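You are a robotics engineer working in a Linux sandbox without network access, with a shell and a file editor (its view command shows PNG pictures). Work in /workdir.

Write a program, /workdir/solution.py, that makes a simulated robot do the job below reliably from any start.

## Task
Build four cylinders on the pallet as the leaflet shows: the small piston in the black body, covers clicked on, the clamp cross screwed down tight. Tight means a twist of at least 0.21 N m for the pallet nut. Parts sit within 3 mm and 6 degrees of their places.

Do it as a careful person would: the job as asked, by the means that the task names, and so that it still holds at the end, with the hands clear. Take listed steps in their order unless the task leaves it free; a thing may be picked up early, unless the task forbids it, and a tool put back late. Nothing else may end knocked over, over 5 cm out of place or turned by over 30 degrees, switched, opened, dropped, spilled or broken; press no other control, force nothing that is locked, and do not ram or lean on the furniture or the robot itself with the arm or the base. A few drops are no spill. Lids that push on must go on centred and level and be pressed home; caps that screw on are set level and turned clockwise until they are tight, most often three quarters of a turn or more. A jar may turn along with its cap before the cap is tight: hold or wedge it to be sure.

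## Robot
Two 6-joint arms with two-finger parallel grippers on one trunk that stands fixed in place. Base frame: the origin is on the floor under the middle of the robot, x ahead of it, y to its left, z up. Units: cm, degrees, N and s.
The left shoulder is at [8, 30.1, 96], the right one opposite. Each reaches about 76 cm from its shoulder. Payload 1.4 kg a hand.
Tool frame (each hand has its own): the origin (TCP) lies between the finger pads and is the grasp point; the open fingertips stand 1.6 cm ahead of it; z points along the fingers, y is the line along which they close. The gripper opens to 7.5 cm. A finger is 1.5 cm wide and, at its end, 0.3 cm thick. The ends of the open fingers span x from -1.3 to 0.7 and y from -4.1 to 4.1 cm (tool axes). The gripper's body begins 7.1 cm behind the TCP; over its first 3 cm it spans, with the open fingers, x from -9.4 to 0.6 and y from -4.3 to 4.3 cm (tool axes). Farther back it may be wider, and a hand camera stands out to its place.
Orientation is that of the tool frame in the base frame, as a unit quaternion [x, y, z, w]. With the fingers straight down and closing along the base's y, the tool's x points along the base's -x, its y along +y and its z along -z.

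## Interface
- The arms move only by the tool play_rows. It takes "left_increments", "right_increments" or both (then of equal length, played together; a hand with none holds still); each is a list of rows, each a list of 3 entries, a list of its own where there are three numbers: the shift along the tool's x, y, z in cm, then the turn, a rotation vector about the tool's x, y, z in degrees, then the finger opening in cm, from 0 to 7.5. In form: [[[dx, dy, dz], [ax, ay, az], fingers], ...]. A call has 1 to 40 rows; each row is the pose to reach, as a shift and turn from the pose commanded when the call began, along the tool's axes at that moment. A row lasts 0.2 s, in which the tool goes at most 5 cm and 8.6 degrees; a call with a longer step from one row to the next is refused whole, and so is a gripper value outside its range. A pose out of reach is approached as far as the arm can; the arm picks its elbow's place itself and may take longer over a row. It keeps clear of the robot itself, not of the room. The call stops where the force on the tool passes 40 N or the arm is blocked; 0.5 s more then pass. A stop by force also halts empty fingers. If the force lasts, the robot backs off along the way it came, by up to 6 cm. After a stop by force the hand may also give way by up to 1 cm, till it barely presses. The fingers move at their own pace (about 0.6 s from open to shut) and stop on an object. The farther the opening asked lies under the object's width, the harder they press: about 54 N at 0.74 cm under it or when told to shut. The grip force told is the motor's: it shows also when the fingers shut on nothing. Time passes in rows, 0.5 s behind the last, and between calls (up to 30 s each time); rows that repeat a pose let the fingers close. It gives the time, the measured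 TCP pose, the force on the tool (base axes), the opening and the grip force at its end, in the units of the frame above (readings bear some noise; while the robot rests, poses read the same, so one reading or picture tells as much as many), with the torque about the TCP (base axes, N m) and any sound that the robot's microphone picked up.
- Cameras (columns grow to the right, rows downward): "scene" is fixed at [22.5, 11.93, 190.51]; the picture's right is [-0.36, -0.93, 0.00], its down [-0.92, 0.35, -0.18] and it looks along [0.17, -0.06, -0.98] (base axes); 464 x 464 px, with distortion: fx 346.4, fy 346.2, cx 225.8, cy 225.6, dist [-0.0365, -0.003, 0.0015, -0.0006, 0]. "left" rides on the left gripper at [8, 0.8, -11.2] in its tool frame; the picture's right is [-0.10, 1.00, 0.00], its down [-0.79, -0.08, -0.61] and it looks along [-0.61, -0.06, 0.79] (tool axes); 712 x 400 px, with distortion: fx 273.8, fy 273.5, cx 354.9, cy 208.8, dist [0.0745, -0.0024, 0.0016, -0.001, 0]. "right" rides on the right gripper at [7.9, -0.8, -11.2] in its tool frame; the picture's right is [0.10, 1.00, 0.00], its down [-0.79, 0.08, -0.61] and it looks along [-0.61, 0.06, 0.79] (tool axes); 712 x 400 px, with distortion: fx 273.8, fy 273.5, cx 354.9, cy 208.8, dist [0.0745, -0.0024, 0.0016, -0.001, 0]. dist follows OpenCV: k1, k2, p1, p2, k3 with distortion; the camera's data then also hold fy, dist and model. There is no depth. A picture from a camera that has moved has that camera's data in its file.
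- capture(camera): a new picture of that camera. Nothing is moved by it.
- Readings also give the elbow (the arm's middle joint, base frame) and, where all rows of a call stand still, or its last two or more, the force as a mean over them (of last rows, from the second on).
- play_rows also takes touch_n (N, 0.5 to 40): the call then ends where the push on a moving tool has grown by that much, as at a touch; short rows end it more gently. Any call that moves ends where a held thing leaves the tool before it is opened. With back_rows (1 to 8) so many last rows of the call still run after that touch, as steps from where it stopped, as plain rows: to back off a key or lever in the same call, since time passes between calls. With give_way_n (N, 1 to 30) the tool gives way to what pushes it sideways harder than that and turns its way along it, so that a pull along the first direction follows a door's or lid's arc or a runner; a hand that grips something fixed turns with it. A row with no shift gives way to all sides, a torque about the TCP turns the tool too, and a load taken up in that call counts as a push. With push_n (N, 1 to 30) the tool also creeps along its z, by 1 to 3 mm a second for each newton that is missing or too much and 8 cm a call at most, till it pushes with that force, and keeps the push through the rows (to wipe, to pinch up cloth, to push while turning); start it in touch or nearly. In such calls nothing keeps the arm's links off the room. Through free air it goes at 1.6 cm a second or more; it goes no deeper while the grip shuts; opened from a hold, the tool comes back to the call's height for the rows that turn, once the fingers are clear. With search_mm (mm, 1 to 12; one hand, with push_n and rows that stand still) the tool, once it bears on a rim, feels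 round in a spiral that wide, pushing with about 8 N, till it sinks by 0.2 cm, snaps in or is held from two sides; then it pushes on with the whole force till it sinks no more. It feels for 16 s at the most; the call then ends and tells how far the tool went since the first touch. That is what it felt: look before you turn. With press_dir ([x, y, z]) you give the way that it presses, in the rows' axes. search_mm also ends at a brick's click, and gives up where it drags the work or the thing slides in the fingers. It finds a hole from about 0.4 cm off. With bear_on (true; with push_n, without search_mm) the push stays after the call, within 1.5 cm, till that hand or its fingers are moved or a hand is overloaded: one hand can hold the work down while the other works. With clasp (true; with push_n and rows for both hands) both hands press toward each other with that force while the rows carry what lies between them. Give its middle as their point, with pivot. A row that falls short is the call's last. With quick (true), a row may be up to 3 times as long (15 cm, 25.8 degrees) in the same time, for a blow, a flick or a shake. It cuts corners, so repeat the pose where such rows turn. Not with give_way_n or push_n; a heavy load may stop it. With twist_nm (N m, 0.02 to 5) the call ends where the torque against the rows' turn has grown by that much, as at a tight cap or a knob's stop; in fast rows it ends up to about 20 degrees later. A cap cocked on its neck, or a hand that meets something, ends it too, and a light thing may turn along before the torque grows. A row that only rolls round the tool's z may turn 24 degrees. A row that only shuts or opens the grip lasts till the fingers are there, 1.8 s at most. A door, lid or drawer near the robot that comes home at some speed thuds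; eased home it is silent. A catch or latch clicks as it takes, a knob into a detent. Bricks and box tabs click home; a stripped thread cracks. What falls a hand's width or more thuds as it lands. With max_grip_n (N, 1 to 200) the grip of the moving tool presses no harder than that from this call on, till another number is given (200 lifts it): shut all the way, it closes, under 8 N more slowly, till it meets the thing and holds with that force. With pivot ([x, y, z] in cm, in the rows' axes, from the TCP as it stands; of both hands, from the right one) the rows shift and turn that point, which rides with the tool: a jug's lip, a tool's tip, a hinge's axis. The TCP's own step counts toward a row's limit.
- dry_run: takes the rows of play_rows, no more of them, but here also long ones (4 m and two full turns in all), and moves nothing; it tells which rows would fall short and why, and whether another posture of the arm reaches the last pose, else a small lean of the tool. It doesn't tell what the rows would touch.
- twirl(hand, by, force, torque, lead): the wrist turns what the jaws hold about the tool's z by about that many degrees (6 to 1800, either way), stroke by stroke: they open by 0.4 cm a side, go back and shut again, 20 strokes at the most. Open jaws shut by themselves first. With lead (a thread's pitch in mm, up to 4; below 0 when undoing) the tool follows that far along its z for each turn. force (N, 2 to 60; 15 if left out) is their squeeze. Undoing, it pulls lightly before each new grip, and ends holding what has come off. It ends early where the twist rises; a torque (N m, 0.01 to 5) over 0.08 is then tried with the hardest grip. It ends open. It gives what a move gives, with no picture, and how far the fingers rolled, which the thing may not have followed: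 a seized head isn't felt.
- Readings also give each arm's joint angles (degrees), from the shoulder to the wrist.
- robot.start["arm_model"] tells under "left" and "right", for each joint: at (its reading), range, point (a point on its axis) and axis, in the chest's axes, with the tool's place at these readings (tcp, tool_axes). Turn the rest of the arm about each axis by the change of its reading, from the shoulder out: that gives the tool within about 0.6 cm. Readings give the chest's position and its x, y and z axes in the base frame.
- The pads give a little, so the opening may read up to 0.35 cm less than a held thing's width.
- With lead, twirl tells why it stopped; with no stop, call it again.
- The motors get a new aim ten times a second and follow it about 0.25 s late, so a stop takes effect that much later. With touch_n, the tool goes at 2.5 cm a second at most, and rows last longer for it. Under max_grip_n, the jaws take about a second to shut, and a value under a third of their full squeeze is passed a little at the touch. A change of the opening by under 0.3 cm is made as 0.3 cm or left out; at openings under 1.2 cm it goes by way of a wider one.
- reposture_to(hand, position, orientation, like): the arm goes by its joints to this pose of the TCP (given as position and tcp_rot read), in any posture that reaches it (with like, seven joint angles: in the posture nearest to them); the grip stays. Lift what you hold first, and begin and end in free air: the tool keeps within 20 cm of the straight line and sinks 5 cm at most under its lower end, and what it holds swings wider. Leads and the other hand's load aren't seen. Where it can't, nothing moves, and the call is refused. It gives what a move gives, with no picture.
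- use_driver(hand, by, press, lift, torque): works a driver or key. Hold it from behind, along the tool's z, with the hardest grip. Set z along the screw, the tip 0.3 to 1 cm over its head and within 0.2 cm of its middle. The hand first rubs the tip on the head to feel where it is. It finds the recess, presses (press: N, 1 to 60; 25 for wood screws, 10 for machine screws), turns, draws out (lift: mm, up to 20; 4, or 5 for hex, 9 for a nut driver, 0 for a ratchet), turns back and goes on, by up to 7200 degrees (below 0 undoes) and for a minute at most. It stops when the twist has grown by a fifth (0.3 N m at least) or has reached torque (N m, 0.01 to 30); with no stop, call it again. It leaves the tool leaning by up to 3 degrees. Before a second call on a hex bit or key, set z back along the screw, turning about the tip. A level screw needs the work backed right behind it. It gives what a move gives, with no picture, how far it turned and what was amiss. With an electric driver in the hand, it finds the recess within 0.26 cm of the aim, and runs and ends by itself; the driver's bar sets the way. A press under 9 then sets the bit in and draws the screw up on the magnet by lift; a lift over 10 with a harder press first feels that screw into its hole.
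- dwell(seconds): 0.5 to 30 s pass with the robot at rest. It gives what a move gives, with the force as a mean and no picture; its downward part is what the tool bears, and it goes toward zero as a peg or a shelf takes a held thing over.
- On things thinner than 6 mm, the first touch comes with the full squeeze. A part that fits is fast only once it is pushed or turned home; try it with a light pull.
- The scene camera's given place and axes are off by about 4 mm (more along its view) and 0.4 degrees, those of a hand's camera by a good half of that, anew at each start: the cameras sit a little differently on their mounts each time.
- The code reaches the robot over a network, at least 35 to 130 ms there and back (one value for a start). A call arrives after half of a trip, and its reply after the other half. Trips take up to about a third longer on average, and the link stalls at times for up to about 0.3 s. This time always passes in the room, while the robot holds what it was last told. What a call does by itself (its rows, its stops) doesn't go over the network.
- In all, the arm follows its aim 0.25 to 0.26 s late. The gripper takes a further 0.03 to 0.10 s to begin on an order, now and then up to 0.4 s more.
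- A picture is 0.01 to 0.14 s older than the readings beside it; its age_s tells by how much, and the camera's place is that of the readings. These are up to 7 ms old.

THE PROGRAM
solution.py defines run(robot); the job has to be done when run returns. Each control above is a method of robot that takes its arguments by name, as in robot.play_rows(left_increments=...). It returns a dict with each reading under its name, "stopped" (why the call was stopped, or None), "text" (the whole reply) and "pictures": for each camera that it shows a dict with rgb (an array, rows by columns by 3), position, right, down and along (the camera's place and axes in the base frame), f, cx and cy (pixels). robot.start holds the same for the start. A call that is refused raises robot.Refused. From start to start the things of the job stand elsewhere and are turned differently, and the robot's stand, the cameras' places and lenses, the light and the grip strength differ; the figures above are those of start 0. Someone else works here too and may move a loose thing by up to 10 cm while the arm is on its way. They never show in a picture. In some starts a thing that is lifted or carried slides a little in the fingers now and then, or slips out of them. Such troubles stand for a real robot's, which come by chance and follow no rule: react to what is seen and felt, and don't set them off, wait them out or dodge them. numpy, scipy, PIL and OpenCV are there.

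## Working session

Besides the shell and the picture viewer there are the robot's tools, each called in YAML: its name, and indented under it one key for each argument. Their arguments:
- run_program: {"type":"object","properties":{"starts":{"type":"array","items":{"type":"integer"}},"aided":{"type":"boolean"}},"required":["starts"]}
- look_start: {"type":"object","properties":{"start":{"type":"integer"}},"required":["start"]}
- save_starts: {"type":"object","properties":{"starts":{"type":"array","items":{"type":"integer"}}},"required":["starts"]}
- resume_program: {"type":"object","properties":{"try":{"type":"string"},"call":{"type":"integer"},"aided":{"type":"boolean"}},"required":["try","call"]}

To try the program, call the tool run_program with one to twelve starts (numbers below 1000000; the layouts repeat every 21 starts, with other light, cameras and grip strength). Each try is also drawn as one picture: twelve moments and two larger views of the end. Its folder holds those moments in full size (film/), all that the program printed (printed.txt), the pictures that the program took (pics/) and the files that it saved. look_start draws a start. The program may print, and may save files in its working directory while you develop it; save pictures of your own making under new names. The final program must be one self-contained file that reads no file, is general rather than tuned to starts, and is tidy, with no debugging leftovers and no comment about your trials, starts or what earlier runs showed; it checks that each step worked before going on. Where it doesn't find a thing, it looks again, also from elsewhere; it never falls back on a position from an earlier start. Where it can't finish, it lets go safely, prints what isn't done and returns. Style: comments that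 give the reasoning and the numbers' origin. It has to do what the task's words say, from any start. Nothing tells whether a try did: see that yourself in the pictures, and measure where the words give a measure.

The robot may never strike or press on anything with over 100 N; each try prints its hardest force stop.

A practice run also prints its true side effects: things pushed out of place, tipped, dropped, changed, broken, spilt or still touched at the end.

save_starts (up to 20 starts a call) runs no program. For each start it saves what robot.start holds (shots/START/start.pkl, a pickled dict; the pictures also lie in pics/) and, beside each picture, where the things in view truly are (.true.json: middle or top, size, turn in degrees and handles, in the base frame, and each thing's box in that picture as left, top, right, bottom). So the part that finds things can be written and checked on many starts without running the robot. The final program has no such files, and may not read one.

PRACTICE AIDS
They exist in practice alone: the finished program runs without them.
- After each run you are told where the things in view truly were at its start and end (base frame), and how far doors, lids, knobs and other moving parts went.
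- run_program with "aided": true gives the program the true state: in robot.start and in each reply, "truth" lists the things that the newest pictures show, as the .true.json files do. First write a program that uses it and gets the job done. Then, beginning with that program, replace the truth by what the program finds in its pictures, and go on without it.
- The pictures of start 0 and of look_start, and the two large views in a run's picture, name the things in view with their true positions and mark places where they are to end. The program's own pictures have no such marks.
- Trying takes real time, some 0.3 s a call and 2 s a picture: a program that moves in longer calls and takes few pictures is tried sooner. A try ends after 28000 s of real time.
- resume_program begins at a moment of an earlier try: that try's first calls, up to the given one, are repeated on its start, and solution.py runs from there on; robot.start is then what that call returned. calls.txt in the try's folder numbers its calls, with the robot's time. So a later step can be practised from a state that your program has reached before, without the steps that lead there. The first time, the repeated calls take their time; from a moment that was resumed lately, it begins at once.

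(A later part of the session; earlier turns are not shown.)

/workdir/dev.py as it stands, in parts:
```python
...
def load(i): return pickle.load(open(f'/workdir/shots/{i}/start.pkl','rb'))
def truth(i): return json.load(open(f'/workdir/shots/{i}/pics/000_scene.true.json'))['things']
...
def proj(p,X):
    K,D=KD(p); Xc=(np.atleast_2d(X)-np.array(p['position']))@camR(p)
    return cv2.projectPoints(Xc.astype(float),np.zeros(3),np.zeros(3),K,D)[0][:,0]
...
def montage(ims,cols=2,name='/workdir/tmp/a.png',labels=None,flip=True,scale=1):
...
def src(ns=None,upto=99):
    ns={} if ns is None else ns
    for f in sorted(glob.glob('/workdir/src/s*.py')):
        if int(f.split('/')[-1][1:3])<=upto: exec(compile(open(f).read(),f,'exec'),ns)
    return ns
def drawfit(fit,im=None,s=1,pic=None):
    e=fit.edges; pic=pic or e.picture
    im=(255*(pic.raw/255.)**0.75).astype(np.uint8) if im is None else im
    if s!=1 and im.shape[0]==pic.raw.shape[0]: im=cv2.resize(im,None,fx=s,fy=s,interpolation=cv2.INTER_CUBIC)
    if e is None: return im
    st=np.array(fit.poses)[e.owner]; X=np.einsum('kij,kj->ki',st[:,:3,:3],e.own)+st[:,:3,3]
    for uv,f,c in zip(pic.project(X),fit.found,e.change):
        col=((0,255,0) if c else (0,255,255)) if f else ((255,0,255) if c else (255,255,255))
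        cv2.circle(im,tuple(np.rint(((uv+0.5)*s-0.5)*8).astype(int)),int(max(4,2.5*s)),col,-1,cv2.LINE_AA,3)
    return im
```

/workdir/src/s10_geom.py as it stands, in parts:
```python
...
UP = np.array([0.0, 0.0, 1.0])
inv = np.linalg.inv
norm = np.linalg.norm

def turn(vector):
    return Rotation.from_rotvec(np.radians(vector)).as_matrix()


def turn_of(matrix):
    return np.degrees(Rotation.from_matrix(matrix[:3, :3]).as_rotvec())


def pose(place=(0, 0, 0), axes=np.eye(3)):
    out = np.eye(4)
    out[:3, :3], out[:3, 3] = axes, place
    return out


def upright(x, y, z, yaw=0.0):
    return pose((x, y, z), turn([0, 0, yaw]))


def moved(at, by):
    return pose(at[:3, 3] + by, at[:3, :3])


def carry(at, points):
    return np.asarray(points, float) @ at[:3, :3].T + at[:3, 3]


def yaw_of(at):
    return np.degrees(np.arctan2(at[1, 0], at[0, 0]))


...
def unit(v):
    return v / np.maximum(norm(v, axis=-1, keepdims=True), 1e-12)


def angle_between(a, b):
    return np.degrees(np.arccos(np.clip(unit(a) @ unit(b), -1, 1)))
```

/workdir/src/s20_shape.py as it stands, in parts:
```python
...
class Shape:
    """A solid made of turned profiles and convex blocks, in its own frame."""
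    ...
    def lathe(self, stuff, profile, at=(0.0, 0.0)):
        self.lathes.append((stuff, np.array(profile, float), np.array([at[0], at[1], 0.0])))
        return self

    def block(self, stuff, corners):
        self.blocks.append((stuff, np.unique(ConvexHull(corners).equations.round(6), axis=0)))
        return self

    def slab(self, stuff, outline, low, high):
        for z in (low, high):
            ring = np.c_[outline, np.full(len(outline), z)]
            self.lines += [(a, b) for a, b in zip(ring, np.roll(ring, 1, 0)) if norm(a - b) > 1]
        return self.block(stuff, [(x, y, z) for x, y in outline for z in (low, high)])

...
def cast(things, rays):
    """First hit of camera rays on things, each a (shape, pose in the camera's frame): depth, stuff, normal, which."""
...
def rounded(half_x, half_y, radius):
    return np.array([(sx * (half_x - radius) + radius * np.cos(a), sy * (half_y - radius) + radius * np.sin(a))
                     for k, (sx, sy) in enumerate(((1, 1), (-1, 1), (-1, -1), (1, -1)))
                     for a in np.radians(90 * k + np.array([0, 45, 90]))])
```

run_program:
  starts: [1,2,4,6]
  aided: true

```text
start 1: the program ran to its end; ended at 120 s after 73 calls; force stops 2, the hardest at 48 N; side effects: none; picture: runs/007_start1/film.png
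truly, at the start (base frame, cm): cylinder pallet middle [56.9, 26.0, 78.0], turned 94.0 degrees; cylinder body middle [44.6, 35.3, 75.6], turned 94.0 degrees; large piston middle [42.3, -32.3, 76.3], turned -118.0 degrees; return spring middle [33.7, -32.3, 74.8], turned 137.0 degrees; cylinder body middle [43.4, 22.6, 75.6], turned 54.0 degrees; small piston middle [41.3, 14.1, 76.3], turned 121.0 degrees; return spring middle [46.9, -0.9, 74.8], turned 4.0 degrees; cylinder body middle [62.5, 38.6, 75.6], turned 81.0 degrees; large piston middle [52.2, -42.8, 76.3], turned -156.0 degrees; return spring middle [39.6, -27.8, 74.8], turned 13.0 degrees; cylinder body middle [68.3, 4.4, 75.6], turned -68.0 degrees; large piston middle [44.3, -41.1, 76.3], turned -149.0 degrees; return spring middle [38.2, -35.4, 74.8], turned -87.0 degrees; clamp cross middle [62.0, -24.1, 75.1], turned -141.0 degrees; cylinder cover middle [49.8, 41.8, 74.7], turned 107.0 degrees; cylinder cover middle [43.0, -7.4, 74.7], turned -166.0 degrees
truly, at the end (base frame, cm): cylinder pallet middle [56.9, 26.0, 78.0], turned 94.0 degrees; cylinder body middle [44.6, 35.3, 75.6], turned 94.0 degrees; large piston middle [42.3, -32.3, 76.3], turned -118.0 degrees; return spring middle [33.7, -32.3, 74.8], turned 137.0 degrees; cylinder body middle [43.4, 22.6, 75.6], turned 54.0 degrees; small piston middle [41.3, 14.1, 76.3], turned 121.0 degrees; return spring middle [46.9, -0.9, 74.8], turned 4.0 degrees; cylinder body middle [62.5, 38.6, 75.6], turned 81.0 degrees; large piston middle [52.2, -42.8, 76.3], turned -156.0 degrees; return spring middle [39.6, -27.8, 74.8], turned 13.0 degrees; cylinder body middle [68.3, 4.4, 75.6], turned -68.0 degrees; large piston middle [44.3, -41.1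, 76.3], turned -149.0 degrees; return spring middle [38.2, -35.4, 74.8], turned -87.0 degrees; clamp cross middle [62.0, -24.1, 75.1], turned -141.0 degrees; cylinder cover middle [49.8, 41.8, 74.7], turned 107.0 degrees; cylinder cover middle [43.0, -7.4, 74.7], turned -166.0 degrees
4, 0.03] [ 0.08  3.20  0.39 -3.59  0.03  0.07]
left t=111.6 cmd [ 37.95  30.05  73.24] err [ 0.03  0.00  1.90] [ 0.00  0.00  0.00] F [-12.0, 0.5, 28.8] w 0.0 39.7 stop None real 0.7
    [0.0, 0.07, -0.04] [-0.00  4.33  0.44 -4.77 -0.00 -0.00]
left t=112.7 cmd [ 37.95  30.05  72.24] err [-0.29  0.06  3.02] [-0.02  1.17  0.11] F [-0.3, -0.1, 2.2] w 0.0 0.0 stop stopped in row 3 (left hand): the force on the tool passed its limit at 42 N (the readings are from after the stop); the commanded pose is now the measured one real 0.7
     ['stops so far: 1, the hardest at 42 N', 'stopped in row 3 (left hand): the force on the tool passed its limit at 42 N (the readings are from after the stop); the commanded pose is now the measured one']
    [0.01, 0.03, 0.03] [ 0.00  0.00  0.00  0.00  0.00  0.00]
left t=114.7 cmd [ 37.95  30.05  71.24] err [-0.17  0.04  3.98] [ 0.14 -0.00 -0.09] F [-1.0, -0.9, 5.2] w 0.0 0.0 stop stopped in row 7 (left hand): the force on the tool passed its limit at 48 N (the readings are from after the stop); the commanded pose is now the measured one real 1.1
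     ['stops so far: 2, the hardest at 48 N', 'stopped in row 7 (left hand): the force on the tool passed its limit at 48 N (the readings are from after the stop); the commanded pose is now the measured one']
    [-0.01, 0.08, -0.03] [ 0.00  0.00  0.00  0.00  0.00  0.00]
left t=116.4 cmd [ 37.95  30.05  73.24] err [-0.22  0.02  1.78] [ 0.00  0.11  0.00] F [-14.3, 0.1, 34.2] w 0.0 0.1 stop None real 1.3
     ['stops so far: 2, the hardest at 48 N']
    [-0.02, 0.0, 0.0] [ 0.04  4.27 -0.08 -4.30  0.02  0.04]
left t=118.2 cmd [ 37.95  30.05  75.24] err [-0.16  0.01 -0.02] [ 0.00  0.00  0.00] F [-2.9, -0.4, 7.9] w 0.0 0.2 stop None real 1.6
     ['stops so far: 2, the hardest at 48 N']
    [-0.01, -0.01, 0.0] [ 0.02  0.18 -0.41  0.22  0.01  0.02]
left t=119.6 cmd [ 37.95  30.05  85.24] err [ 0.01 -0.12 -0.66] [-0.14 -0.36  0.09] F [1.9, 0.7, -2.1] w 0.0 0.2 stop None real 1.1
     ['stops so far: 2, the hardest at 48 N']
d6 rms per iteration [ 0.20  0.25  0.13  0.04  0.07  0.08  0.13  0.13  0.07  0.07  0.07  0.08]
d10 rms per iteration [ 0.24  0.08  0.20  0.09  0.07  0.13  0.11  0.10  0.14  0.11  0.12  0.07]
d6big rms per iteration [ 0.13  0.13  0.18  0.07  0.11  0.10  0.11  0.09  0.14  0.02  0.04  0.13]
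dd rms per iteration [ 0.12  0.15  0.27  0.07  0.08  0.12  0.07  0.09  0.11  0.09  0.09  0.17]
int rms per iteration [ 0.13  0.12  0.31  0.06  0.06  0.11  0.05  0.03  0.08  0.02  0.03  0.01]

start 2: the program ran to its end; ended at 123 s after 73 calls; force stops 0; side effects: none; picture: runs/007_start2/film.png
truly, at the start (base frame, cm): cylinder pallet middle [69.1, 33.3, 78.0], turned -127.0 degrees; cylinder body middle [43.2, 20.2, 75.6], turned -144.0 degrees; large piston middle [57.0, 10.3, 76.3], turned 115.0 degrees; return spring middle [37.9, -35.3, 74.8], turned 71.0 degrees; cylinder body middle [50.1, 15.5, 75.6], turned 178.0 degrees; small piston middle [52.0, -41.9, 76.3], turned 39.0 degrees; return spring middle [44.4, -39.7, 74.8], turned 51.0 degrees; cylinder body middle [41.0, 29.8, 75.6], turned -64.0 degrees; large piston middle [40.2, -28.3, 76.3], turned -42.0 degrees; return spring middle [60.7, -37.6, 74.8], turned 150.0 degrees; cylinder body middle [36.2, 38.0, 75.6], turned -64.0 degrees; large piston middle [36.3, -43.2, 76.3], turned -120.0 degrees; return spring middle [72.9, -35.6, 74.8], turned 137.0 degrees; clamp cross middle [59.3, -23.6, 75.1], turned 100.0 degrees; cylinder cover middle [42.0, -6.1, 74.7], turned 91.0 degrees; cylinder cover middle [63.8, 18.7, 74.7], turned -95.0 degrees
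truly, at the end (base frame, cm): cylinder pallet middle [69.1, 33.3, 78.0], turned -127.0 degrees; cylinder body middle [43.2, 20.2, 75.6], turned -144.0 degrees; large piston middle [57.0, 10.3, 76.3], turned 115.0 degrees; return spring middle [37.9, -35.3, 74.8], turned 71.0 degrees; cylinder body middle [50.1, 15.5, 75.6], turned 178.0 degrees; small piston middle [52.0, -41.9, 76.3], turned 39.0 degrees; return spring middle [44.4, -39.7, 74.8], turned 51.0 degrees; cylinder body middle [41.0, 29.8, 75.6], turned -64.0 degrees; large piston middle [40.2, -28.3, 76.3], turned -42.0 degrees; return spring middle [60.7, -37.6, 74.8], turned 150.0 degrees; cylinder body middle [36.2, 38.0, 75.6], turned -64.0 degrees; large piston middle [36.3, -43.2, 76.3], turned -120.0 degrees; return spring middle [72.9, -35.6, 74.8], turned 137.0 degrees; clamp cross middle [59.3, -23.6, 75.1], turned 100.0 degrees; cylinder cover middle [42.0, -6.1, 74.7], turned 91.0 degrees; cylinder cover middle [63.8, 18.7, 74.7], turned -95.0 degrees
on the tool changed by as much as was asked; the commanded pose now lies on the row's line, as far along as the tool got"]
left t=110.3 cmd [ 48.99  39.21  75.76] err [ 0.01 -0.04 -0.01] [ 0.02  0.00 -0.11] F [0.8, 0.3, 1.4] w 0.0 40.8 stop None real 1.1
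    [-0.01, 0.01, 0.0] [-0.06 -0.02 -0.00  0.02 -0.00  0.06]
left t=111.5 cmd [ 48.99  39.21  75.26] err [ 0.01 -0.05  0.46] [ 0.02 -0.11 -0.11] F [-2.2, -0.8, 3.9] w 0.0 41.0 stop None real 0.9
    [0.02, -0.02, -0.01] [-0.06  0.73 -0.02 -0.59  0.02  0.04]
left t=112.7 cmd [ 48.99  39.21  74.76] err [ 0.00 -0.03  0.95] [ 0.02 -0.11 -0.11] F [-1.9, 0.4, 6.5] w 0.0 40.8 stop None real 0.9
    [0.02, 0.05, -0.01] [-0.03  1.46  0.07 -1.43  0.03  0.07]
left t=114.0 cmd [ 48.99  39.21  74.26] err [ 0.01 -0.06  1.41] [ 0.02 -0.11 -0.11] F [-4.3, -0.2, 7.9] w 0.0 41.6 stop None real 0.9
    [-0.03, 0.06, -0.02] [-0.08  2.15  0.16 -2.20  0.02  0.03]
left t=115.2 cmd [ 48.99  39.21  73.76] err [ 0.01 -0.07  1.86] [ 0.02 -0.11 -0.11] F [-4.5, -0.5, 11.7] w 0.0 41.1 stop None real 0.9
    [-0.01, 0.11, 0.02] [-0.09  2.84  0.21 -2.94  0.01  0.02]
left t=116.6 cmd [ 48.99  39.21  72.76] err [ 0.02 -0.06  2.81] [ 0.02 -0.11 -0.11] F [-7.4, -0.8, 18.0] w 0.0 41.1 stop None real 1.2
    [0.05, 0.12, 0.01] [-0.08  4.31  0.32 -4.51  0.01  0.03]
left t=118.0 cmd [ 48.99  39.21  71.76] err [ 0.00 -0.06  3.71] [-0.02 -0.00  0.11] F [-11.7, -2.1, 23.5] w 0.0 41.1 stop None real 0.8
    [0.01, 0.08, -0.03] [-0.08  5.74  0.36 -6.09 -0.06 -0.19]
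left t=119.8 cmd [ 48.99  39.21  73.76] err [ 0.02 -0.08  1.85] [-0.25  0.11  0.06] F [-5.1, -1.5, 12.3] w 0.0 41.4 stop None real 1.2
    [-0.02, 0.09, 0.0] [-0.03  2.68  0.58 -3.41  0.16 -0.18]
left t=121.7 cmd [ 48.99  39.21  75.76] err [ 0.01 -0.08  0.00] [-0.25  0.11  0.06] F [0.2, -0.5, 1.2] w 0.0 40.9 stop None real 1.2
    [-0.01, 0.01, 0.01] [-0.03 -0.07  0.18 -0.26  0.16 -0.17]
left t=123.1 cmd [ 48.99  39.21  85.76] err [-0.11 -0.06 -0.42] [-0.27  0.11  0.17] F [1.7, 0.8, -0.2] w 0.0 40.8 stop None real 1.3
d6 rms per iteration [ 0.09  0.06  0.22  0.07  0.06  0.07  0.04  0.03  0.07  0.04  0.00  0.06]
d10 rms per iteration [ 0.06  0.11  0.15  0.03  0.07  0.05  0.05  0.05  0.03  0.03  0.06  0.07]
d6big rms per iteration [ 0.11  0.09  0.15  0.10  0.06  0.12  0.09  0.05  0.25  0.04  0.04  0.16]
dd rms per iteration [ 0.13  0.14  0.12  0.04  0.06  0.02  0.11  0.06  0.15  0.06  0.05  0.12]
int rms per iteration [ 0.07  0.18  0.25  0.11  0.04  0.16  0.08  0.08  0.16  0.07  0.07  0.11]

start 4: the program ran to its end; ended at 118 s after 73 calls; force stops 0; side effects: none; picture: runs/007_start4/film.png
truly, at the start (base frame, cm): cylinder pallet middle [60.0, 34.8, 78.0], turned 105.0 degrees; cylinder body middle [61.7, 53.5, 75.6], turned 37.0 degrees; large piston middle [71.9, -19.0, 76.3], turned -19.0 degrees; return spring middle [36.9, 23.5, 74.8], turned 81.0 degrees; cylinder body middle [39.5, 44.6, 75.6], turned -10.0 degrees; small piston middle [47.6, -6.1, 76.3], turned 97.0 degrees; return spring middle [39.8, -8.6, 74.8], turned -121.0 degrees; cylinder body middle [46.3, 36.1, 75.6], turned -79.0 degrees; large piston middle [38.7, 5.5, 76.3], turned -28.0 degrees; return spring middle [45.5, -20.3, 74.8], turned -109.0 degrees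; cylinder body middle [50.3, 51.4, 75.6], turned 64.0 degrees; large piston middle [34.2, -8.7, 76.3], turned -50.0 degrees; return spring middle [54.8, -29.4, 74.8], turned -82.0 degrees; clamp cross middle [61.6, -6.7, 75.1], turned -115.0 degrees; cylinder cover middle [41.2, 16.5, 74.7], turned -50.0 degrees; cylinder cover middle [35.8, 35.8, 74.7], turned -121.0 degrees
truly, at the end (base frame, cm): cylinder pallet middle [60.0, 34.8, 78.0], turned 105.0 degrees; cylinder body middle [61.7, 53.5, 75.6], turned 37.0 degrees; large piston middle [71.9, -19.0, 76.3], turned -19.0 degrees; return spring middle [36.9, 23.5, 74.8], turned 81.0 degrees; cylinder body middle [39.5, 44.6, 75.6], turned -10.0 degrees; small piston middle [47.6, -6.1, 76.3], turned 97.0 degrees; return spring middle [39.8, -8.6, 74.8], turned -121.0 degrees; cylinder body middle [46.3, 36.1, 75.6], turned -79.0 degrees; large piston middle [38.7, 5.5, 76.3], turned -28.0 degrees; return spring middle [45.5, -20.3, 74.8], turned -109.0 degrees; cylinder body middle [50.3, 51.4, 75.6], turned 64.0 degrees; large piston middle [34.2, -8.7, 76.3], turned -50.0 degrees; return spring middle [54.8, -29.4, 74.8], turned -82.0 degrees; clamp cross middle [61.6, -6.7, 75.1], turned -115.0 degrees; cylinder cover middle [41.2, 16.5, 74.7], turned -50.0 degrees; cylinder cover middle [35.8, 35.8, 74.7], turned -121.0 degrees
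 force on the tool changed by as much as was asked; the commanded pose now lies on the row's line, as far along as the tool got"]
left t=105.3 cmd [ 49.13  24.99  75.73] err [ 0.00  0.01  0.00] [ 0.00  0.00  0.00] F [0.2, -0.4, 1.4] w 0.0 38.4 stop None real 1.1
    [0.03, 0.05, 0.02] [ 0.01  0.00 -0.00  0.00  0.01  0.01]
left t=106.5 cmd [ 49.13  24.99  75.23] err [ 0.00  0.02  0.47] [ 0.00  0.00  0.00] F [-0.5, 0.0, 4.6] w 0.0 38.4 stop None real 0.9
    [0.04, 0.05, 0.02] [ 0.03  0.70  0.12 -0.82  0.01  0.03]
left t=107.7 cmd [ 49.13  24.99  74.73] err [-0.02  0.02  0.94] [ 0.00  0.00  0.00] F [-2.6, 0.1, 7.2] w 0.0 38.5 stop None real 0.9
    [0.02, 0.07, -0.02] [ 0.02  1.44  0.16 -1.60  0.01  0.02]
left t=108.8 cmd [ 49.13  24.99  74.23] err [-0.02  0.00  1.41] [ 0.00  0.00  0.00] F [-3.3, 0.9, 8.4] w 0.0 38.3 stop None real 0.8
    [0.01, 0.07, 0.0] [-0.00  2.16  0.25 -2.41 -0.00 -0.00]
left t=110.0 cmd [ 49.13  24.99  73.73] err [-0.05  0.03  1.86] [ 0.00  0.00  0.00] F [-6.2, 0.0, 12.2] w 0.0 38.3 stop None real 0.7
    [-0.01, 0.05, -0.02] [ 0.03  2.92  0.21 -3.12  0.01  0.03]
left t=111.3 cmd [ 49.13  24.99  72.73] err [-0.04  0.04  2.81] [ 0.00  0.00  0.00] F [-8.8, 1.1, 18.0] w 0.0 38.5 stop None real 1.2
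    [-0.03, 0.08, 0.02] [ 0.05  4.42  0.29 -4.71  0.02  0.04]
left t=112.7 cmd [ 49.13  24.99  71.73] err [-0.03  0.05  3.70] [ 0.11 -0.00  0.02] F [-12.3, 0.8, 25.3] w 0.0 38.1 stop None real 1.0
    [0.05, 0.11, 0.0] [ 0.02  5.86  0.30 -6.17 -0.10  0.04]
left t=114.5 cmd [ 49.13  24.99  73.73] err [-0.02  0.02  1.87] [ 0.14 -0.00 -0.09] F [-4.8, 0.9, 12.3] w 0.0 38.6 stop None real 1.3
    [0.04, 0.11, -0.02] [-0.03  2.88  0.32 -3.21 -0.10  0.11]
left t=116.2 cmd [ 49.13  24.99  75.73] err [-0.02  0.05  0.02] [ 0.14 -0.00 -0.09] F [0.2, 0.0, -0.3] w 0.0 38.2 stop None real 1.5
    [0.01, -0.02, 0.02] [ 0.02  0.06 -0.06 -0.02 -0.08  0.15]
left t=117.6 cmd [ 49.13  24.99  85.73] err [-0.21  0.07 -0.40] [ 0.22  0.25  0.05] F [-0.2, -0.4, -1.4] w 0.0 38.3 stop None real 1.5
d6 rms per iteration [ 0.08  0.03  0.15  0.03  0.01  0.06  0.07  0.07  0.12  0.09  0.08  0.16]
d10 rms per iteration [ 0.02  0.09  0.12  0.06  0.04  0.10  0.06  0.06  0.11  0.04  0.05  0.03]
d6big rms per iteration [ 0.07  0.08  0.10  0.02  0.01  0.05  0.04  0.02  0.03  0.04  0.02  0.09]
dd rms per iteration [ 0.10  0.09  0.24  0.05  0.05  0.16  0.10  0.04  0.05  0.12  0.06  0.10]
int rms per iteration [ 0.06  0.09  0.26  0.04  0.04  0.05  0.02  0.03  0.01  0.01  0.01  0.01]

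start 6: the program ran to its end; ended at 117 s after 73 calls; force stops 0; side effects: none; picture: runs/007_start6/film.png
truly, at the start (base frame, cm): cylinder pallet middle [67.1, 43.3, 78.0], turned 161.0 degrees; cylinder body middle [37.7, 55.0, 75.6], turned -166.0 degrees; large piston middle [47.6, -2.9, 76.3], turned -51.0 degrees; return spring middle [34.7, 16.7, 74.8], turned 40.0 degrees; cylinder body middle [68.9, 21.6, 75.6], turned 153.0 degrees; small piston middle [40.7, 4.3, 76.3], turned 150.0 degrees; return spring middle [39.0, -19.7, 74.8], turned -147.0 degrees; cylinder body middle [49.0, 30.0, 75.6], turned 13.0 degrees; large piston middle [34.7, -22.3, 76.3], turned 171.0 degrees; return spring middle [45.5, -11.6, 74.8], turned 48.0 degrees; cylinder body middle [42.6, 29.3, 75.6], turned -94.0 degrees; large piston middle [33.9, -6.1, 76.3], turned 109.0 degrees; return spring middle [35.1, 3.1, 74.8], turned -85.0 degrees; clamp cross middle [58.0, -7.4, 75.1], turned 124.0 degrees; cylinder cover middle [34.1, 21.9, 74.7], turned 91.0 degrees; cylinder cover middle [42.3, 10.3, 74.7], turned -84.0 degrees
truly, at the end (base frame, cm): cylinder pallet middle [67.1, 43.3, 78.0], turned 161.0 degrees; cylinder body middle [37.7, 55.0, 75.6], turned -166.0 degrees; large piston middle [47.6, -2.9, 76.3], turned -51.0 degrees; return spring middle [34.7, 16.7, 74.8], turned 40.0 degrees; cylinder body middle [68.9, 21.6, 75.6], turned 153.0 degrees; small piston middle [40.7, 4.3, 76.3], turned 150.0 degrees; return spring middle [39.0, -19.7, 74.8], turned -147.0 degrees; cylinder body middle [49.0, 30.0, 75.6], turned 13.0 degrees; large piston middle [34.7, -22.3, 76.3], turned 171.0 degrees; return spring middle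 [45.5, -11.6, 74.8], turned 48.0 degrees; cylinder body middle [42.6, 29.3, 75.6], turned -94.0 degrees; large piston middle [33.9, -6.1, 76.3], turned 109.0 degrees; return spring middle [35.1, 3.1, 74.8], turned -85.0 degrees; clamp cross middle [58.0, -7.4, 75.1], turned 124.0 degrees; cylinder cover middle [34.1, 21.9, 74.7], turned 91.0 degrees; cylinder cover middle [42.3, 10.3, 74.7], turned -84.0 degrees
orce on the tool changed by as much as was asked; the commanded pose now lies on the row's line, as far along as the tool got"]
left t=104.8 cmd [ 48.92  18.87  77.06] err [ 0.00  0.00 -0.01] [ 0.00  0.00  0.00] F [0.2, 0.4, 0.2] w 0.0 44.0 stop None real 0.9
    [0.02, 0.01, -0.02] [ 0.00 -0.01 -0.00  0.02  0.00  0.00]
left t=105.9 cmd [ 48.92  18.87  76.56] err [ 0.06  0.02  0.39] [-0.11 -0.22 -0.02] F [-1.1, -0.7, 2.6] w 0.0 44.0 stop None real 0.8
    [0.03, 0.06, 0.0] [ 0.07  0.58 -0.02 -0.31  0.08  0.07]
left t=107.1 cmd [ 48.92  18.87  76.06] err [ 0.06  0.01  0.84] [-0.00 -0.22 -0.00] F [-2.0, 0.5, 5.8] w 0.0 44.2 stop None real 0.7
    [-0.03, 0.03, 0.02] [ 0.01  1.19  0.18 -1.15 -0.05  0.04]
left t=108.2 cmd [ 48.92  18.87  75.56] err [ 0.05  0.01  1.28] [-0.00 -0.22 -0.00] F [-3.7, 1.1, 8.5] w 0.0 43.8 stop None real 0.8
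    [-0.01, 0.01, -0.02] [ 0.01  1.83  0.28 -1.89 -0.05  0.03]
left t=109.4 cmd [ 48.92  18.87  75.06] err [ 0.05  0.02  1.74] [-0.00 -0.22 -0.00] F [-4.0, 0.3, 11.0] w 0.0 44.1 stop None real 0.8
    [-0.01, 0.06, 0.0] [ 0.02  2.50  0.39 -2.67 -0.05  0.04]
left t=110.8 cmd [ 48.92  18.87  74.06] err [ 0.06  0.03  2.65] [-0.00 -0.22 -0.00] F [-7.5, 1.4, 17.1] w 0.0 43.4 stop None real 1.1
    [-0.02, 0.06, 0.05] [ 0.04  3.84  0.57 -4.19 -0.04  0.06]
left t=112.1 cmd [ 48.92  18.87  73.06] err [ 0.05  0.03  3.56] [-0.00 -0.11 -0.00] F [-10.1, 1.6, 22.4] w 0.0 44.4 stop None real 0.8
    [-0.02, 0.12, 0.02] [ 0.05  5.20  0.75 -5.84 -0.01  0.05]
left t=113.9 cmd [ 48.92  18.87  75.06] err [ 0.06  0.00  1.74] [-0.00 -0.11 -0.00] F [-4.9, 1.5, 11.4] w 0.0 43.7 stop None real 1.2
    [-0.01, 0.1, -0.02] [ 0.01  2.42  0.58 -2.88 -0.02  0.02]
left t=115.6 cmd [ 48.92  18.87  77.06] err [ 0.07 -0.01 -0.10] [ 0.11 -0.11  0.02] F [-0.5, 0.4, 0.3] w 0.0 44.1 stop None real 1.2
    [0.04, -0.01, 0.0] [-0.05 -0.21  0.08  0.22 -0.15 -0.01]
left t=117.0 cmd [ 48.92  18.87  87.06] err [-0.04  0.10 -0.43] [ 0.11  0.14  0.02] F [-0.9, -0.1, -0.8] w 0.0 44.0 stop None real 1.3
d6 rms per iteration [ 0.12  0.12  0.17  0.11  0.05  0.09  0.16  0.09  0.09  0.10  0.09  0.09]
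d10 rms per iteration [ 0.09  0.09  0.17  0.05  0.07  0.05  0.00  0.11  0.07  0.05  0.10  0.06]
d6big rms per iteration [ 0.11  0.13  0.13  0.17  0.07  0.18  0.11  0.01  0.22  0.11  0.08  0.14]
dd rms per iteration [ 0.12  0.14  0.22  0.08  0.08  0.07  0.07  0.08  0.04  0.02  0.07  0.07]
int rms per iteration [ 0.04  0.11  0.18  0.06  0.01  0.05  0.03  0.04  0.04  0.07  0.08  0.12]
```

```bash
cd /workdir; cat >> dev.py <<'E'
def pics2(run,start):
    L=pickle.load(open(f'/workdir/runs/{run:03d}_start{start}/log.pkl','rb'))
    return {e[1]:e[3] for e in L if e[0]=='pic'},L
E
python -c "
from dev import *
P,L=pics2(6,5)
montage([P[k]['rgb'] for k in P],3,labels=list(P),scale=.85)
print([ (t['name'],t['size']) for t in truth(0)])
"; ls runs/006_start5 runs/006_start5/pics | head -30; du -sh runs/006_start5/*; df -h /workdir | tail -1
```

```text
[('cylinder pallet', [15.8, 12.4, 8.1]), ('cylinder body', [4.0, 4.0, 3.2]), ('large piston', [2.5, 2.5, 4.6]), ('return spring', [1.6, 1.6, 1.6]), ('cylinder body', [4.0, 4.0, 3.2]), ('small piston', [1.9, 1.9, 4.6]), ('return spring', [1.6, 1.6, 1.6]), ('cylinder body', [4.0, 4.0, 3.2]), ('large piston', [2.5, 2.5, 4.6]), ('return spring', [1.6, 1.6, 1.6]), ('cylinder body', [4.0, 4.0, 3.2]), ('large piston', [2.5, 2.5, 4.6]), ('return spring', [1.6, 1.6, 1.6]), ('clamp cross', [9.4, 9.4, 2.2]), ('cylinder cover', [4.0, 4.0, 1.4]), ('cylinder cover', [4.0, 4.0, 1.4])]
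runs/006_start5:
calls.txt
film
film.png
log.pkl
pics
printed.txt
solution.py

runs/006_start5/pics:
000_left.json
000_left.png
000_right.json
000_right.png
000_scene.json
000_scene.png
002_left.json
002_left.png
004_left.json
004_left.png
007_left.json
007_left.png
009_left.json
009_left.png
011_left.json
011_left.png
014_left.json
014_left.png
064_right.json
064_right.png
4.0K	runs/006_start5/calls.txt
1.8M	runs/006_start5/film
864K	runs/006_start5/film.png
13M	runs/006_start5/log.pkl
5.3M	runs/006_start5/pics
8.0K	runs/006_start5/printed.txt
8.0K	runs/006_start5/solution.py
/dev/vda        252G  1.7G   80G   3% /
```

View /workdir/tmp/a.png

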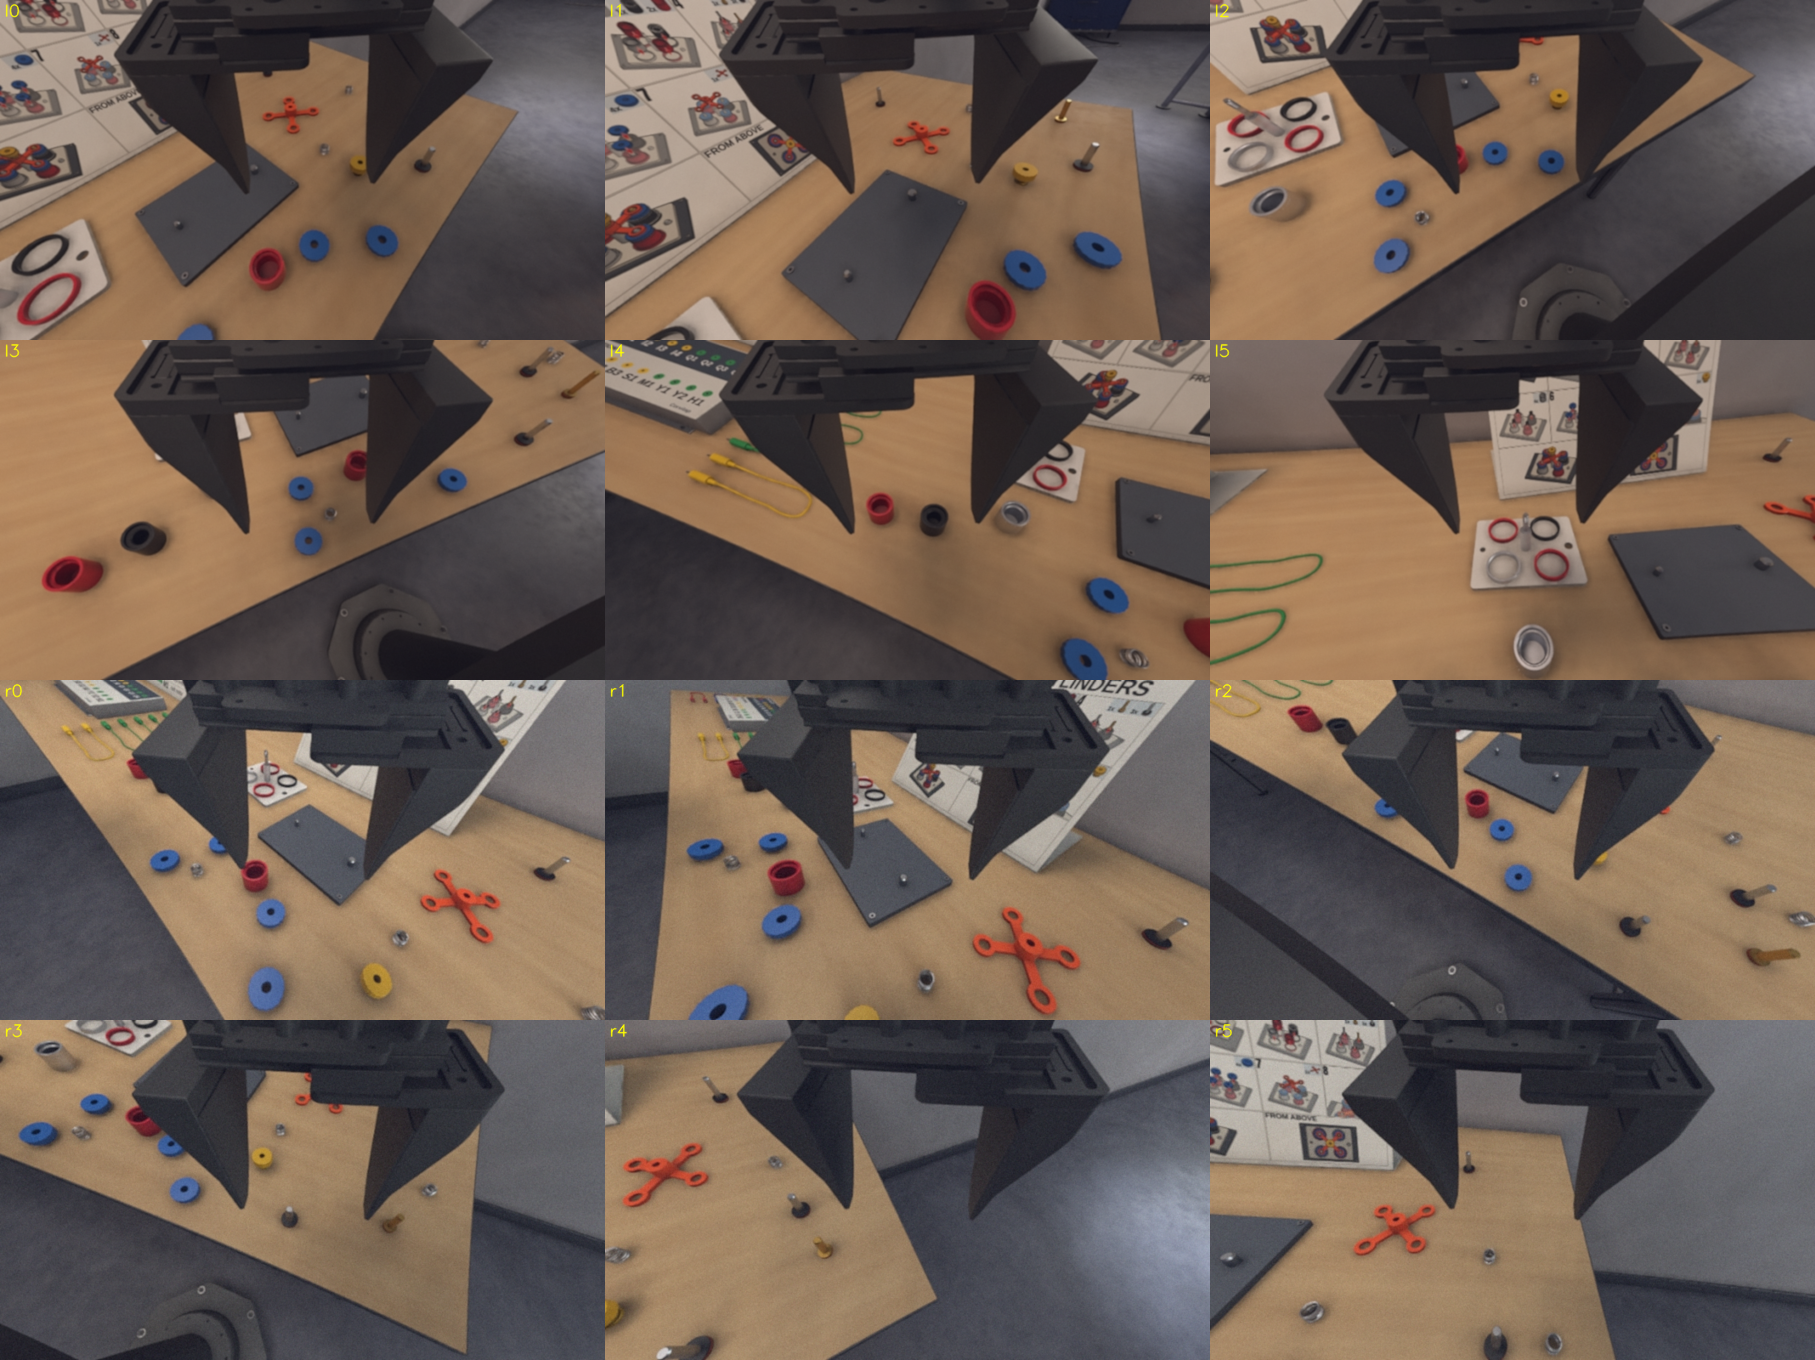

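```bash
cd /workdir; mkdir -p old; cp src/s30_parts.py src/s40_fit.py old/
python - <<'E'
s=open('/workdir/src/s10_geom.py').read()
s=s.replace('''def turn(vector):
    return Rotation.from_rotvec(np.radians(vector)).as_matrix()
''','''def turn(vector):
    return cv2.Rodrigues(np.radians(np.array(vector, float)))[0]
''')
s=s.replace('''def upright(x, y, z''','''def step_pose(step):
    """The pose for six numbers: a shift and a rotation vector."""
    return pose(step[:3], turn(step[3:]))


def step_of(at):
    return np.r_[at[:3, 3], turn_of(at)]


def upright(x, y, z''')
s=s.replace('''def angle_between(a, b):
    return np.degrees(np.arccos(np.clip(unit(a) @ unit(b), -1, 1)))
''','''def lean_of(at):
    return np.degrees(np.arccos(np.clip(at[2, 2], -1, 1)))


def ring(radius, z, count, first=0.0, last=None):
    """Points on a level circle, or on its arc between two angles."""
    a = np.radians(np.linspace(first, first + 360, count, endpoint=False) if last is None else np.linspace(first, last, count))
    return np.c_[radius * np.cos(a), radius * np.sin(a), np.full(count, z)]
''')
open('/workdir/src/s10_geom.py','w').write(s)
E
cat > src/s30_parts.py <<'E'
# ---------------------------------------------------------------- the parts
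# Sizes are measured from hand-camera pictures.  Each part's frame has its origin in the middle of its underside.

TABLE_Z = 74.0
BASE_TOP = 1.0
DECK = 0.8
BODY_TOP = 3.18
BORE_FLOOR = 0.4
HEAD_TOP = 0.72
PLUG = 0.52
COVER_TOP = 1.39
HUB_TOP = 2.2
POST_TOP = 8.1
PINS = ((6.6, 0.0), (-6.6, 0.0))
# The pallet's x points to its large hole.  The leaflet wants each body in the ring of its own colour.
NESTS = (((3.4, 3.4), BLACK), ((3.4, -3.4), RED), ((-3.4, -3.4), SILVER), ((-3.4, 3.4), RED))
# The lowest edge of a standing part shows this far above the surface that it stands on.
FOOT = 0.03


class Kind:
    """One sort of part.

    columns: upright cylinders (x, y, radius, top) that contain it.
    grip: its width between the fingers, the height of the lowest finger corner over its underside, the squeeze.
    period: the turn that leaves it looking the same; 0 for a round part.
    """

    def __init__(self, name, count, shape, columns, grip=(0, 0, 0), period=0):
        self.name, self.count, self.shape, self.period = name, count, shape, period
        self.columns = np.array(columns, float)
        self.width, self.finger_height, self.squeeze = grip
        self.radius = (norm(self.columns[:, :2], axis=1) + self.columns[:, 2]).max()
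        self.height = self.columns[:, 3].max()
        self.probes, self.around = [], None

    def shows(self, around, *probes):
        """What tells it in a picture: points of bare wood round it, and groups of points with their colour."""
        self.around, self.probes = np.array(around, float), [(colour, np.array(at, float)) for colour, at in probes]
        return self


def plate_columns(half_x, half_y, top):
    """A rectangle, filled with columns that stand out of it by 0.3 cm at most."""
    return [(x, y, 1.3, top) for x in np.linspace(1 - half_x, half_x - 1, int(half_x) + 2)
            for y in np.linspace(1 - half_y, half_y - 1, int(half_y) + 2)]


def frame_points(half_x, half_y, z):
    return [(x * half_x, y * half_y, z) for x in (-1, -0.5, 0, 0.5, 1) for y in (-1, -0.4, 0.4, 1) if 1 in (abs(x), abs(y))]


def near_side(radius):
    """Bench points round the foot of a round part, on the side of the camera (its +x)."""
    return ring(radius, 0, 9, -100, 100)


def make_base():
    shape = Shape().slab(PLATE, rounded(10.0, 7.2, 0.2), FOOT, BASE_TOP)
    for at, r in zip(PINS, (0.595, 0.395)):
        shape.lathe(STEEL, [(r, BASE_TOP), (r, 2.22), (r - 0.16, 2.51), (0, 2.51)], at)
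    for x in (-9.2, 9.2):
        for y in (-6.4, 6.4):
            shape.lathe(STEEL, [(0.38, 1.21), (0, 1.21)], (x, y))
    columns = plate_columns(10.0, 7.2, 1.2) + [(x, y, 0.6, 2.5) for x, y in PINS]
    return Kind("base plate", 1, shape, columns, period=360).shows(
        frame_points(12.2, 9.2, 0), ("dark grey", frame_points(8.2, 5.6, 1) + frame_points(4, 3, 1)))


def make_pallet():
    shape = Shape().slab(WHITE, rounded(7.91, 6.2, 0.5), FOOT, DECK)
    for at, stuff in NESTS:
        shape.lathe(stuff, [(2.45, DECK), (2.45, 1.56), (2.18, 1.56), (2.06, 1.44), (2.06, DECK)], at)
    for at, r in zip(PINS, (0.645, 0.445)):
        shape.lathe(HOLE, [(r, DECK + 0.005), (0, DECK + 0.005)], at)
    shape.lathe(SILVER, [(0.8, DECK), (0.8, 4.95), (0.4, 4.95), (0.4, 7.8), (0.295, POST_TOP), (0, POST_TOP)])
    columns = (plate_columns(7.9, 6.2, DECK) + [(x, y, 2.45, 1.56) for (x, y), _ in NESTS]
               + [(0, 0, 0.8, 4.95), (0, 0, 0.4, POST_TOP)])
    return Kind("pallet", 1, shape, columns, (1.6, 2.4, 200), 360).shows(
        frame_points(9.2, 7.5, 0), ("white", [(x, y, DECK) for (x, y), _ in NESTS] + [(0, 4.5, DECK), (0, -4.5, DECK)]),
        ("not wood", frame_points(7.0, 5.3, DECK)))


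def make_body(name, count, stuff, colour):
    bore = 0.995 if stuff == BLACK else 1.295
    shape = Shape().lathe(stuff, [(0, FOOT), (1.98, FOOT), (1.98, BODY_TOP), (1.61, BODY_TOP), (1.61, 2.72),
                                  (bore + 0.19, 2.72), (bore, 2.53), (bore, BORE_FLOOR), (0, BORE_FLOOR)])
    # A polished wall mirrors the wood, so the silver body is told by its top alone.
    wall = ring(1.6, 0.5, 0 if stuff == SILVER else 6, -80, 80)
    return Kind(name, count, shape, [(0, 0, 2.0, 3.2)], (4.0, 1.1, 200)).shows(
        near_side(2.7), (colour, np.r_[ring(1.7, BODY_TOP, 10), ring(0.8, BODY_TOP, 3), wall]))


def make_piston(name, count, head, radius, rod, *probes):
    shape = Shape().lathe(head, [(0, FOOT), (radius, FOOT), (radius, HEAD_TOP), (0, HEAD_TOP)])
    shape.lathe(rod, [(0.495, HEAD_TOP), (0.495, 4.46), (0.365, 4.6), (0, 4.6)])
    columns = [(0, 0, radius, HEAD_TOP), (0, 0, 0.5, 4.6)]
    return Kind(name, count, shape, columns, (1.0, 2.75, 200)).shows(near_side(radius + 0.6), *probes)


def make_cross():
    shape = Shape().lathe(ORANGE, [(0.46, FOOT), (1.29, FOOT), (1.29, HUB_TOP), (0.46, HUB_TOP), (0.46, FOOT)])
    columns, spots, gaps = [(0, 0, 1.3, HUB_TOP)], [], []
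    for (x, y), _ in NESTS:
        shape.lathe(ORANGE, [(0.735, FOOT), (1.29, FOOT), (1.29, 0.6), (0.735, 0.6), (0.735, FOOT)], (x, y))
        out, across = unit(np.array([x, y])), unit(np.array([-y, x]))
        arm = [out * a + across * b for a, b in ((1, -0.585), (3.9, -0.585), (3.9, 0.585), (1, 0.585))]
        shape.slab(ORANGE, np.array(arm), FOOT, 0.6)
        columns += [(x, y, 1.3, 0.6)] + [(*(out * a), 0.7, 0.6) for a in (1.6, 2.4, 3.2)]
        spots += [(*(out * a + across * b), 0.4) for a, b in ((2.0, 0), (3.4, 0), (4.8, 1.0), (4.8, -1.0), (5.8, 0))]
        gaps += [(*(out * 6.9), 0), (*(out + across) * 2.9, 0)]
    return Kind("clamp cross", 1, shape, columns, (2.6, 0.8, 200), 90).shows(gaps, ("orange", spots))


BASE, PALLET, CROSS = make_base(), make_pallet(), make_cross()
BODIES = {RED: make_body("red body", 2, RED, "red"), BLACK: make_body("black body", 1, BLACK, "black"),
          SILVER: make_body("silver body", 1, SILVER, "grey")}
LARGE_PISTON = make_piston("large piston", 3, BLACK, 1.245, STEEL, ("black", ring(0.9, 0.6, 9, -130, 130)),
                           ("not black", ring(1.6, 2.6, 2, 90)))
SMALL_PISTON = make_piston("small piston", 1, BRASS, 0.94, BRASS,
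                           ("brass", np.r_[ring(0.6, 0.5, 4, -100, 100), np.outer((1.5, 2.2, 2.9, 3.6, 4.2), UP)]),
                           ("not brass", np.r_[ring(1.1, 2.8, 2, 90), ring(1.1, 3.6, 2, 90)]))
SPRING = Kind("spring", 4, Shape().lathe(COIL, [(0, FOOT), (0.8, FOOT), (0.8, 1.48), (0, 1.48)]),
              [(0, 0, 0.8, 1.6)], (1.6, 0.15, 200)).shows(
    np.r_[near_side(1.35), ring(1.35, 1.2, 2, 90), [(-1.4, 0, 1.6)]],
    ("not wood", np.r_[ring(0.6, 0.35, 4, -90, 90), ring(0.6, 0.8, 4, 45), ring(0.6, 1.3, 6)]))
COVER = Kind("cover", 4, Shape().lathe(BLUE, [(0.535, FOOT), (1.53, FOOT), (1.53, PLUG), (1.975, PLUG), (1.975, COVER_TOP),
                                              (0.535, COVER_TOP), (0.535, FOOT)]),
             [(0, 0, 2.0, 1.4)], (4.0, 0.25, 200)).shows(near_side(2.6), ("blue", np.r_[ring(1.65, 1.3, 10), ring(1.0, 1.4, 4)]))
NUT = Kind("nut", 1, Shape().lathe(YELLOW, [(0.43, FOOT), (0.98, FOOT), (0.98, 0.35), (0.745, 0.35), (0.745, 1.45), (1.57, 1.45),
                                            (1.57, 2.6), (0.43, 2.6), (0.43, FOOT)]),
           [(0, 0, 1.6, 2.6)], (3.2, 1.0, 200)).shows(near_side(2.1), ("yellow", np.r_[ring(1.25, 2.5, 10), ring(1.3, 1.7, 3, -60, 60)]))
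# Large and plain things come first, so that their pieces aren't taken for small ones.
KINDS = [BASE, PALLET, CROSS, COVER, *BODIES.values(), NUT, LARGE_PISTON, SMALL_PISTON, SPRING]
TABLE = Shape().block(WOOD, [(x, y, z) for x in (-200, 200) for y in (-200, 200) for z in (-3, 0)])


E
cat > src/s40_fit.py <<'E'
# ---------------------------------------------------------------- fitting solids to a picture


class Picture:
    """One camera picture, with its lens, and its colours scaled so that the bench top is WOOD."""

    def __init__(self, data, gain=None):
        self.focal, self.middle = np.array([data["f"], data["fy"]]), np.array([data["cx"], data["cy"]])
        self.lens = np.array(data["dist"], float)
        axes = np.array([data["right"], data["down"], data["along"]], float).T
        self.read = pose(data["position"], Rotation.from_matrix(axes).as_matrix())
        self.raw = data["rgb"]
        self.height, self.width = self.raw.shape[:2]
        # The wood is by far the largest thing of its hue: red over green over blue, by moderate steps.
        r, g, b = (cv2.blur(self.raw, (3, 3))[::3, ::3].reshape(-1, 3) + 1.0).T
        wood = (r > 1.05 * g) & (r < 1.6 * g) & (g > 1.15 * b) & (g < 2.1 * b) & (r > 50)
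        if wood.mean() > (0.02 if gain is None else 0.12):
            gain = COLOUR[WOOD] / [np.median(r[wood]), np.median(g[wood]), np.median(b[wood])]
        self.gain = np.ones(3, np.float32) if gain is None else np.float32(gain)
        # A lens blurs light, not grey levels.  Only in light (about their square) does a blurred edge stay in place.
        self.light = cv2.GaussianBlur((self.raw * self.gain) ** 2, (0, 0), 0.6)
        self.rgb = np.sqrt(self.light)

    def project(self, points):
        x, y = np.moveaxis(points[..., :2] / np.maximum(points[..., 2:], 1e-3), -1, 0)
        k1, k2, p1, p2, _ = self.lens
        rr = x * x + y * y
        # Far outside the picture the lens polynomial folds back, so it is held at its value for r^2 = 4.
        held = np.minimum(rr, 4.0)
        k = 1 + k1 * held + k2 * held * held
        near = rr < 4.0
        bent = np.stack([x * k + near * (2 * p1 * x * y + p2 * (rr + 2 * x * x)),
                         y * k + near * (p1 * (rr + 2 * y * y) + 2 * p2 * x * y)], -1)
        return bent * self.focal + self.middle

    def rays(self, pixels):
        pixels = np.asarray(pixels, float).reshape(-1, 2)
        rays = np.c_[(pixels - self.middle) / self.focal, np.ones(len(pixels))]
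        for _ in range(5):
            rays[:, :2] += 0.85 * (pixels - self.project(rays)) / self.focal
        return rays

    def inside(self, pixels, margin=2):
        return ((pixels >= margin) & (pixels <= [self.width - 1 - margin, self.height - 1 - margin])).all(-1)

    def sample(self, image, pixels):
        flat = pixels.reshape(len(pixels), -1, 2).astype(np.float32)
        found = cv2.remap(image, flat[..., 0], flat[..., 1], cv2.INTER_CUBIC, borderMode=cv2.BORDER_REPLICATE)
        return found.reshape(pixels.shape[:-1] + image.shape[2:])

    def pull(self, points, normals):
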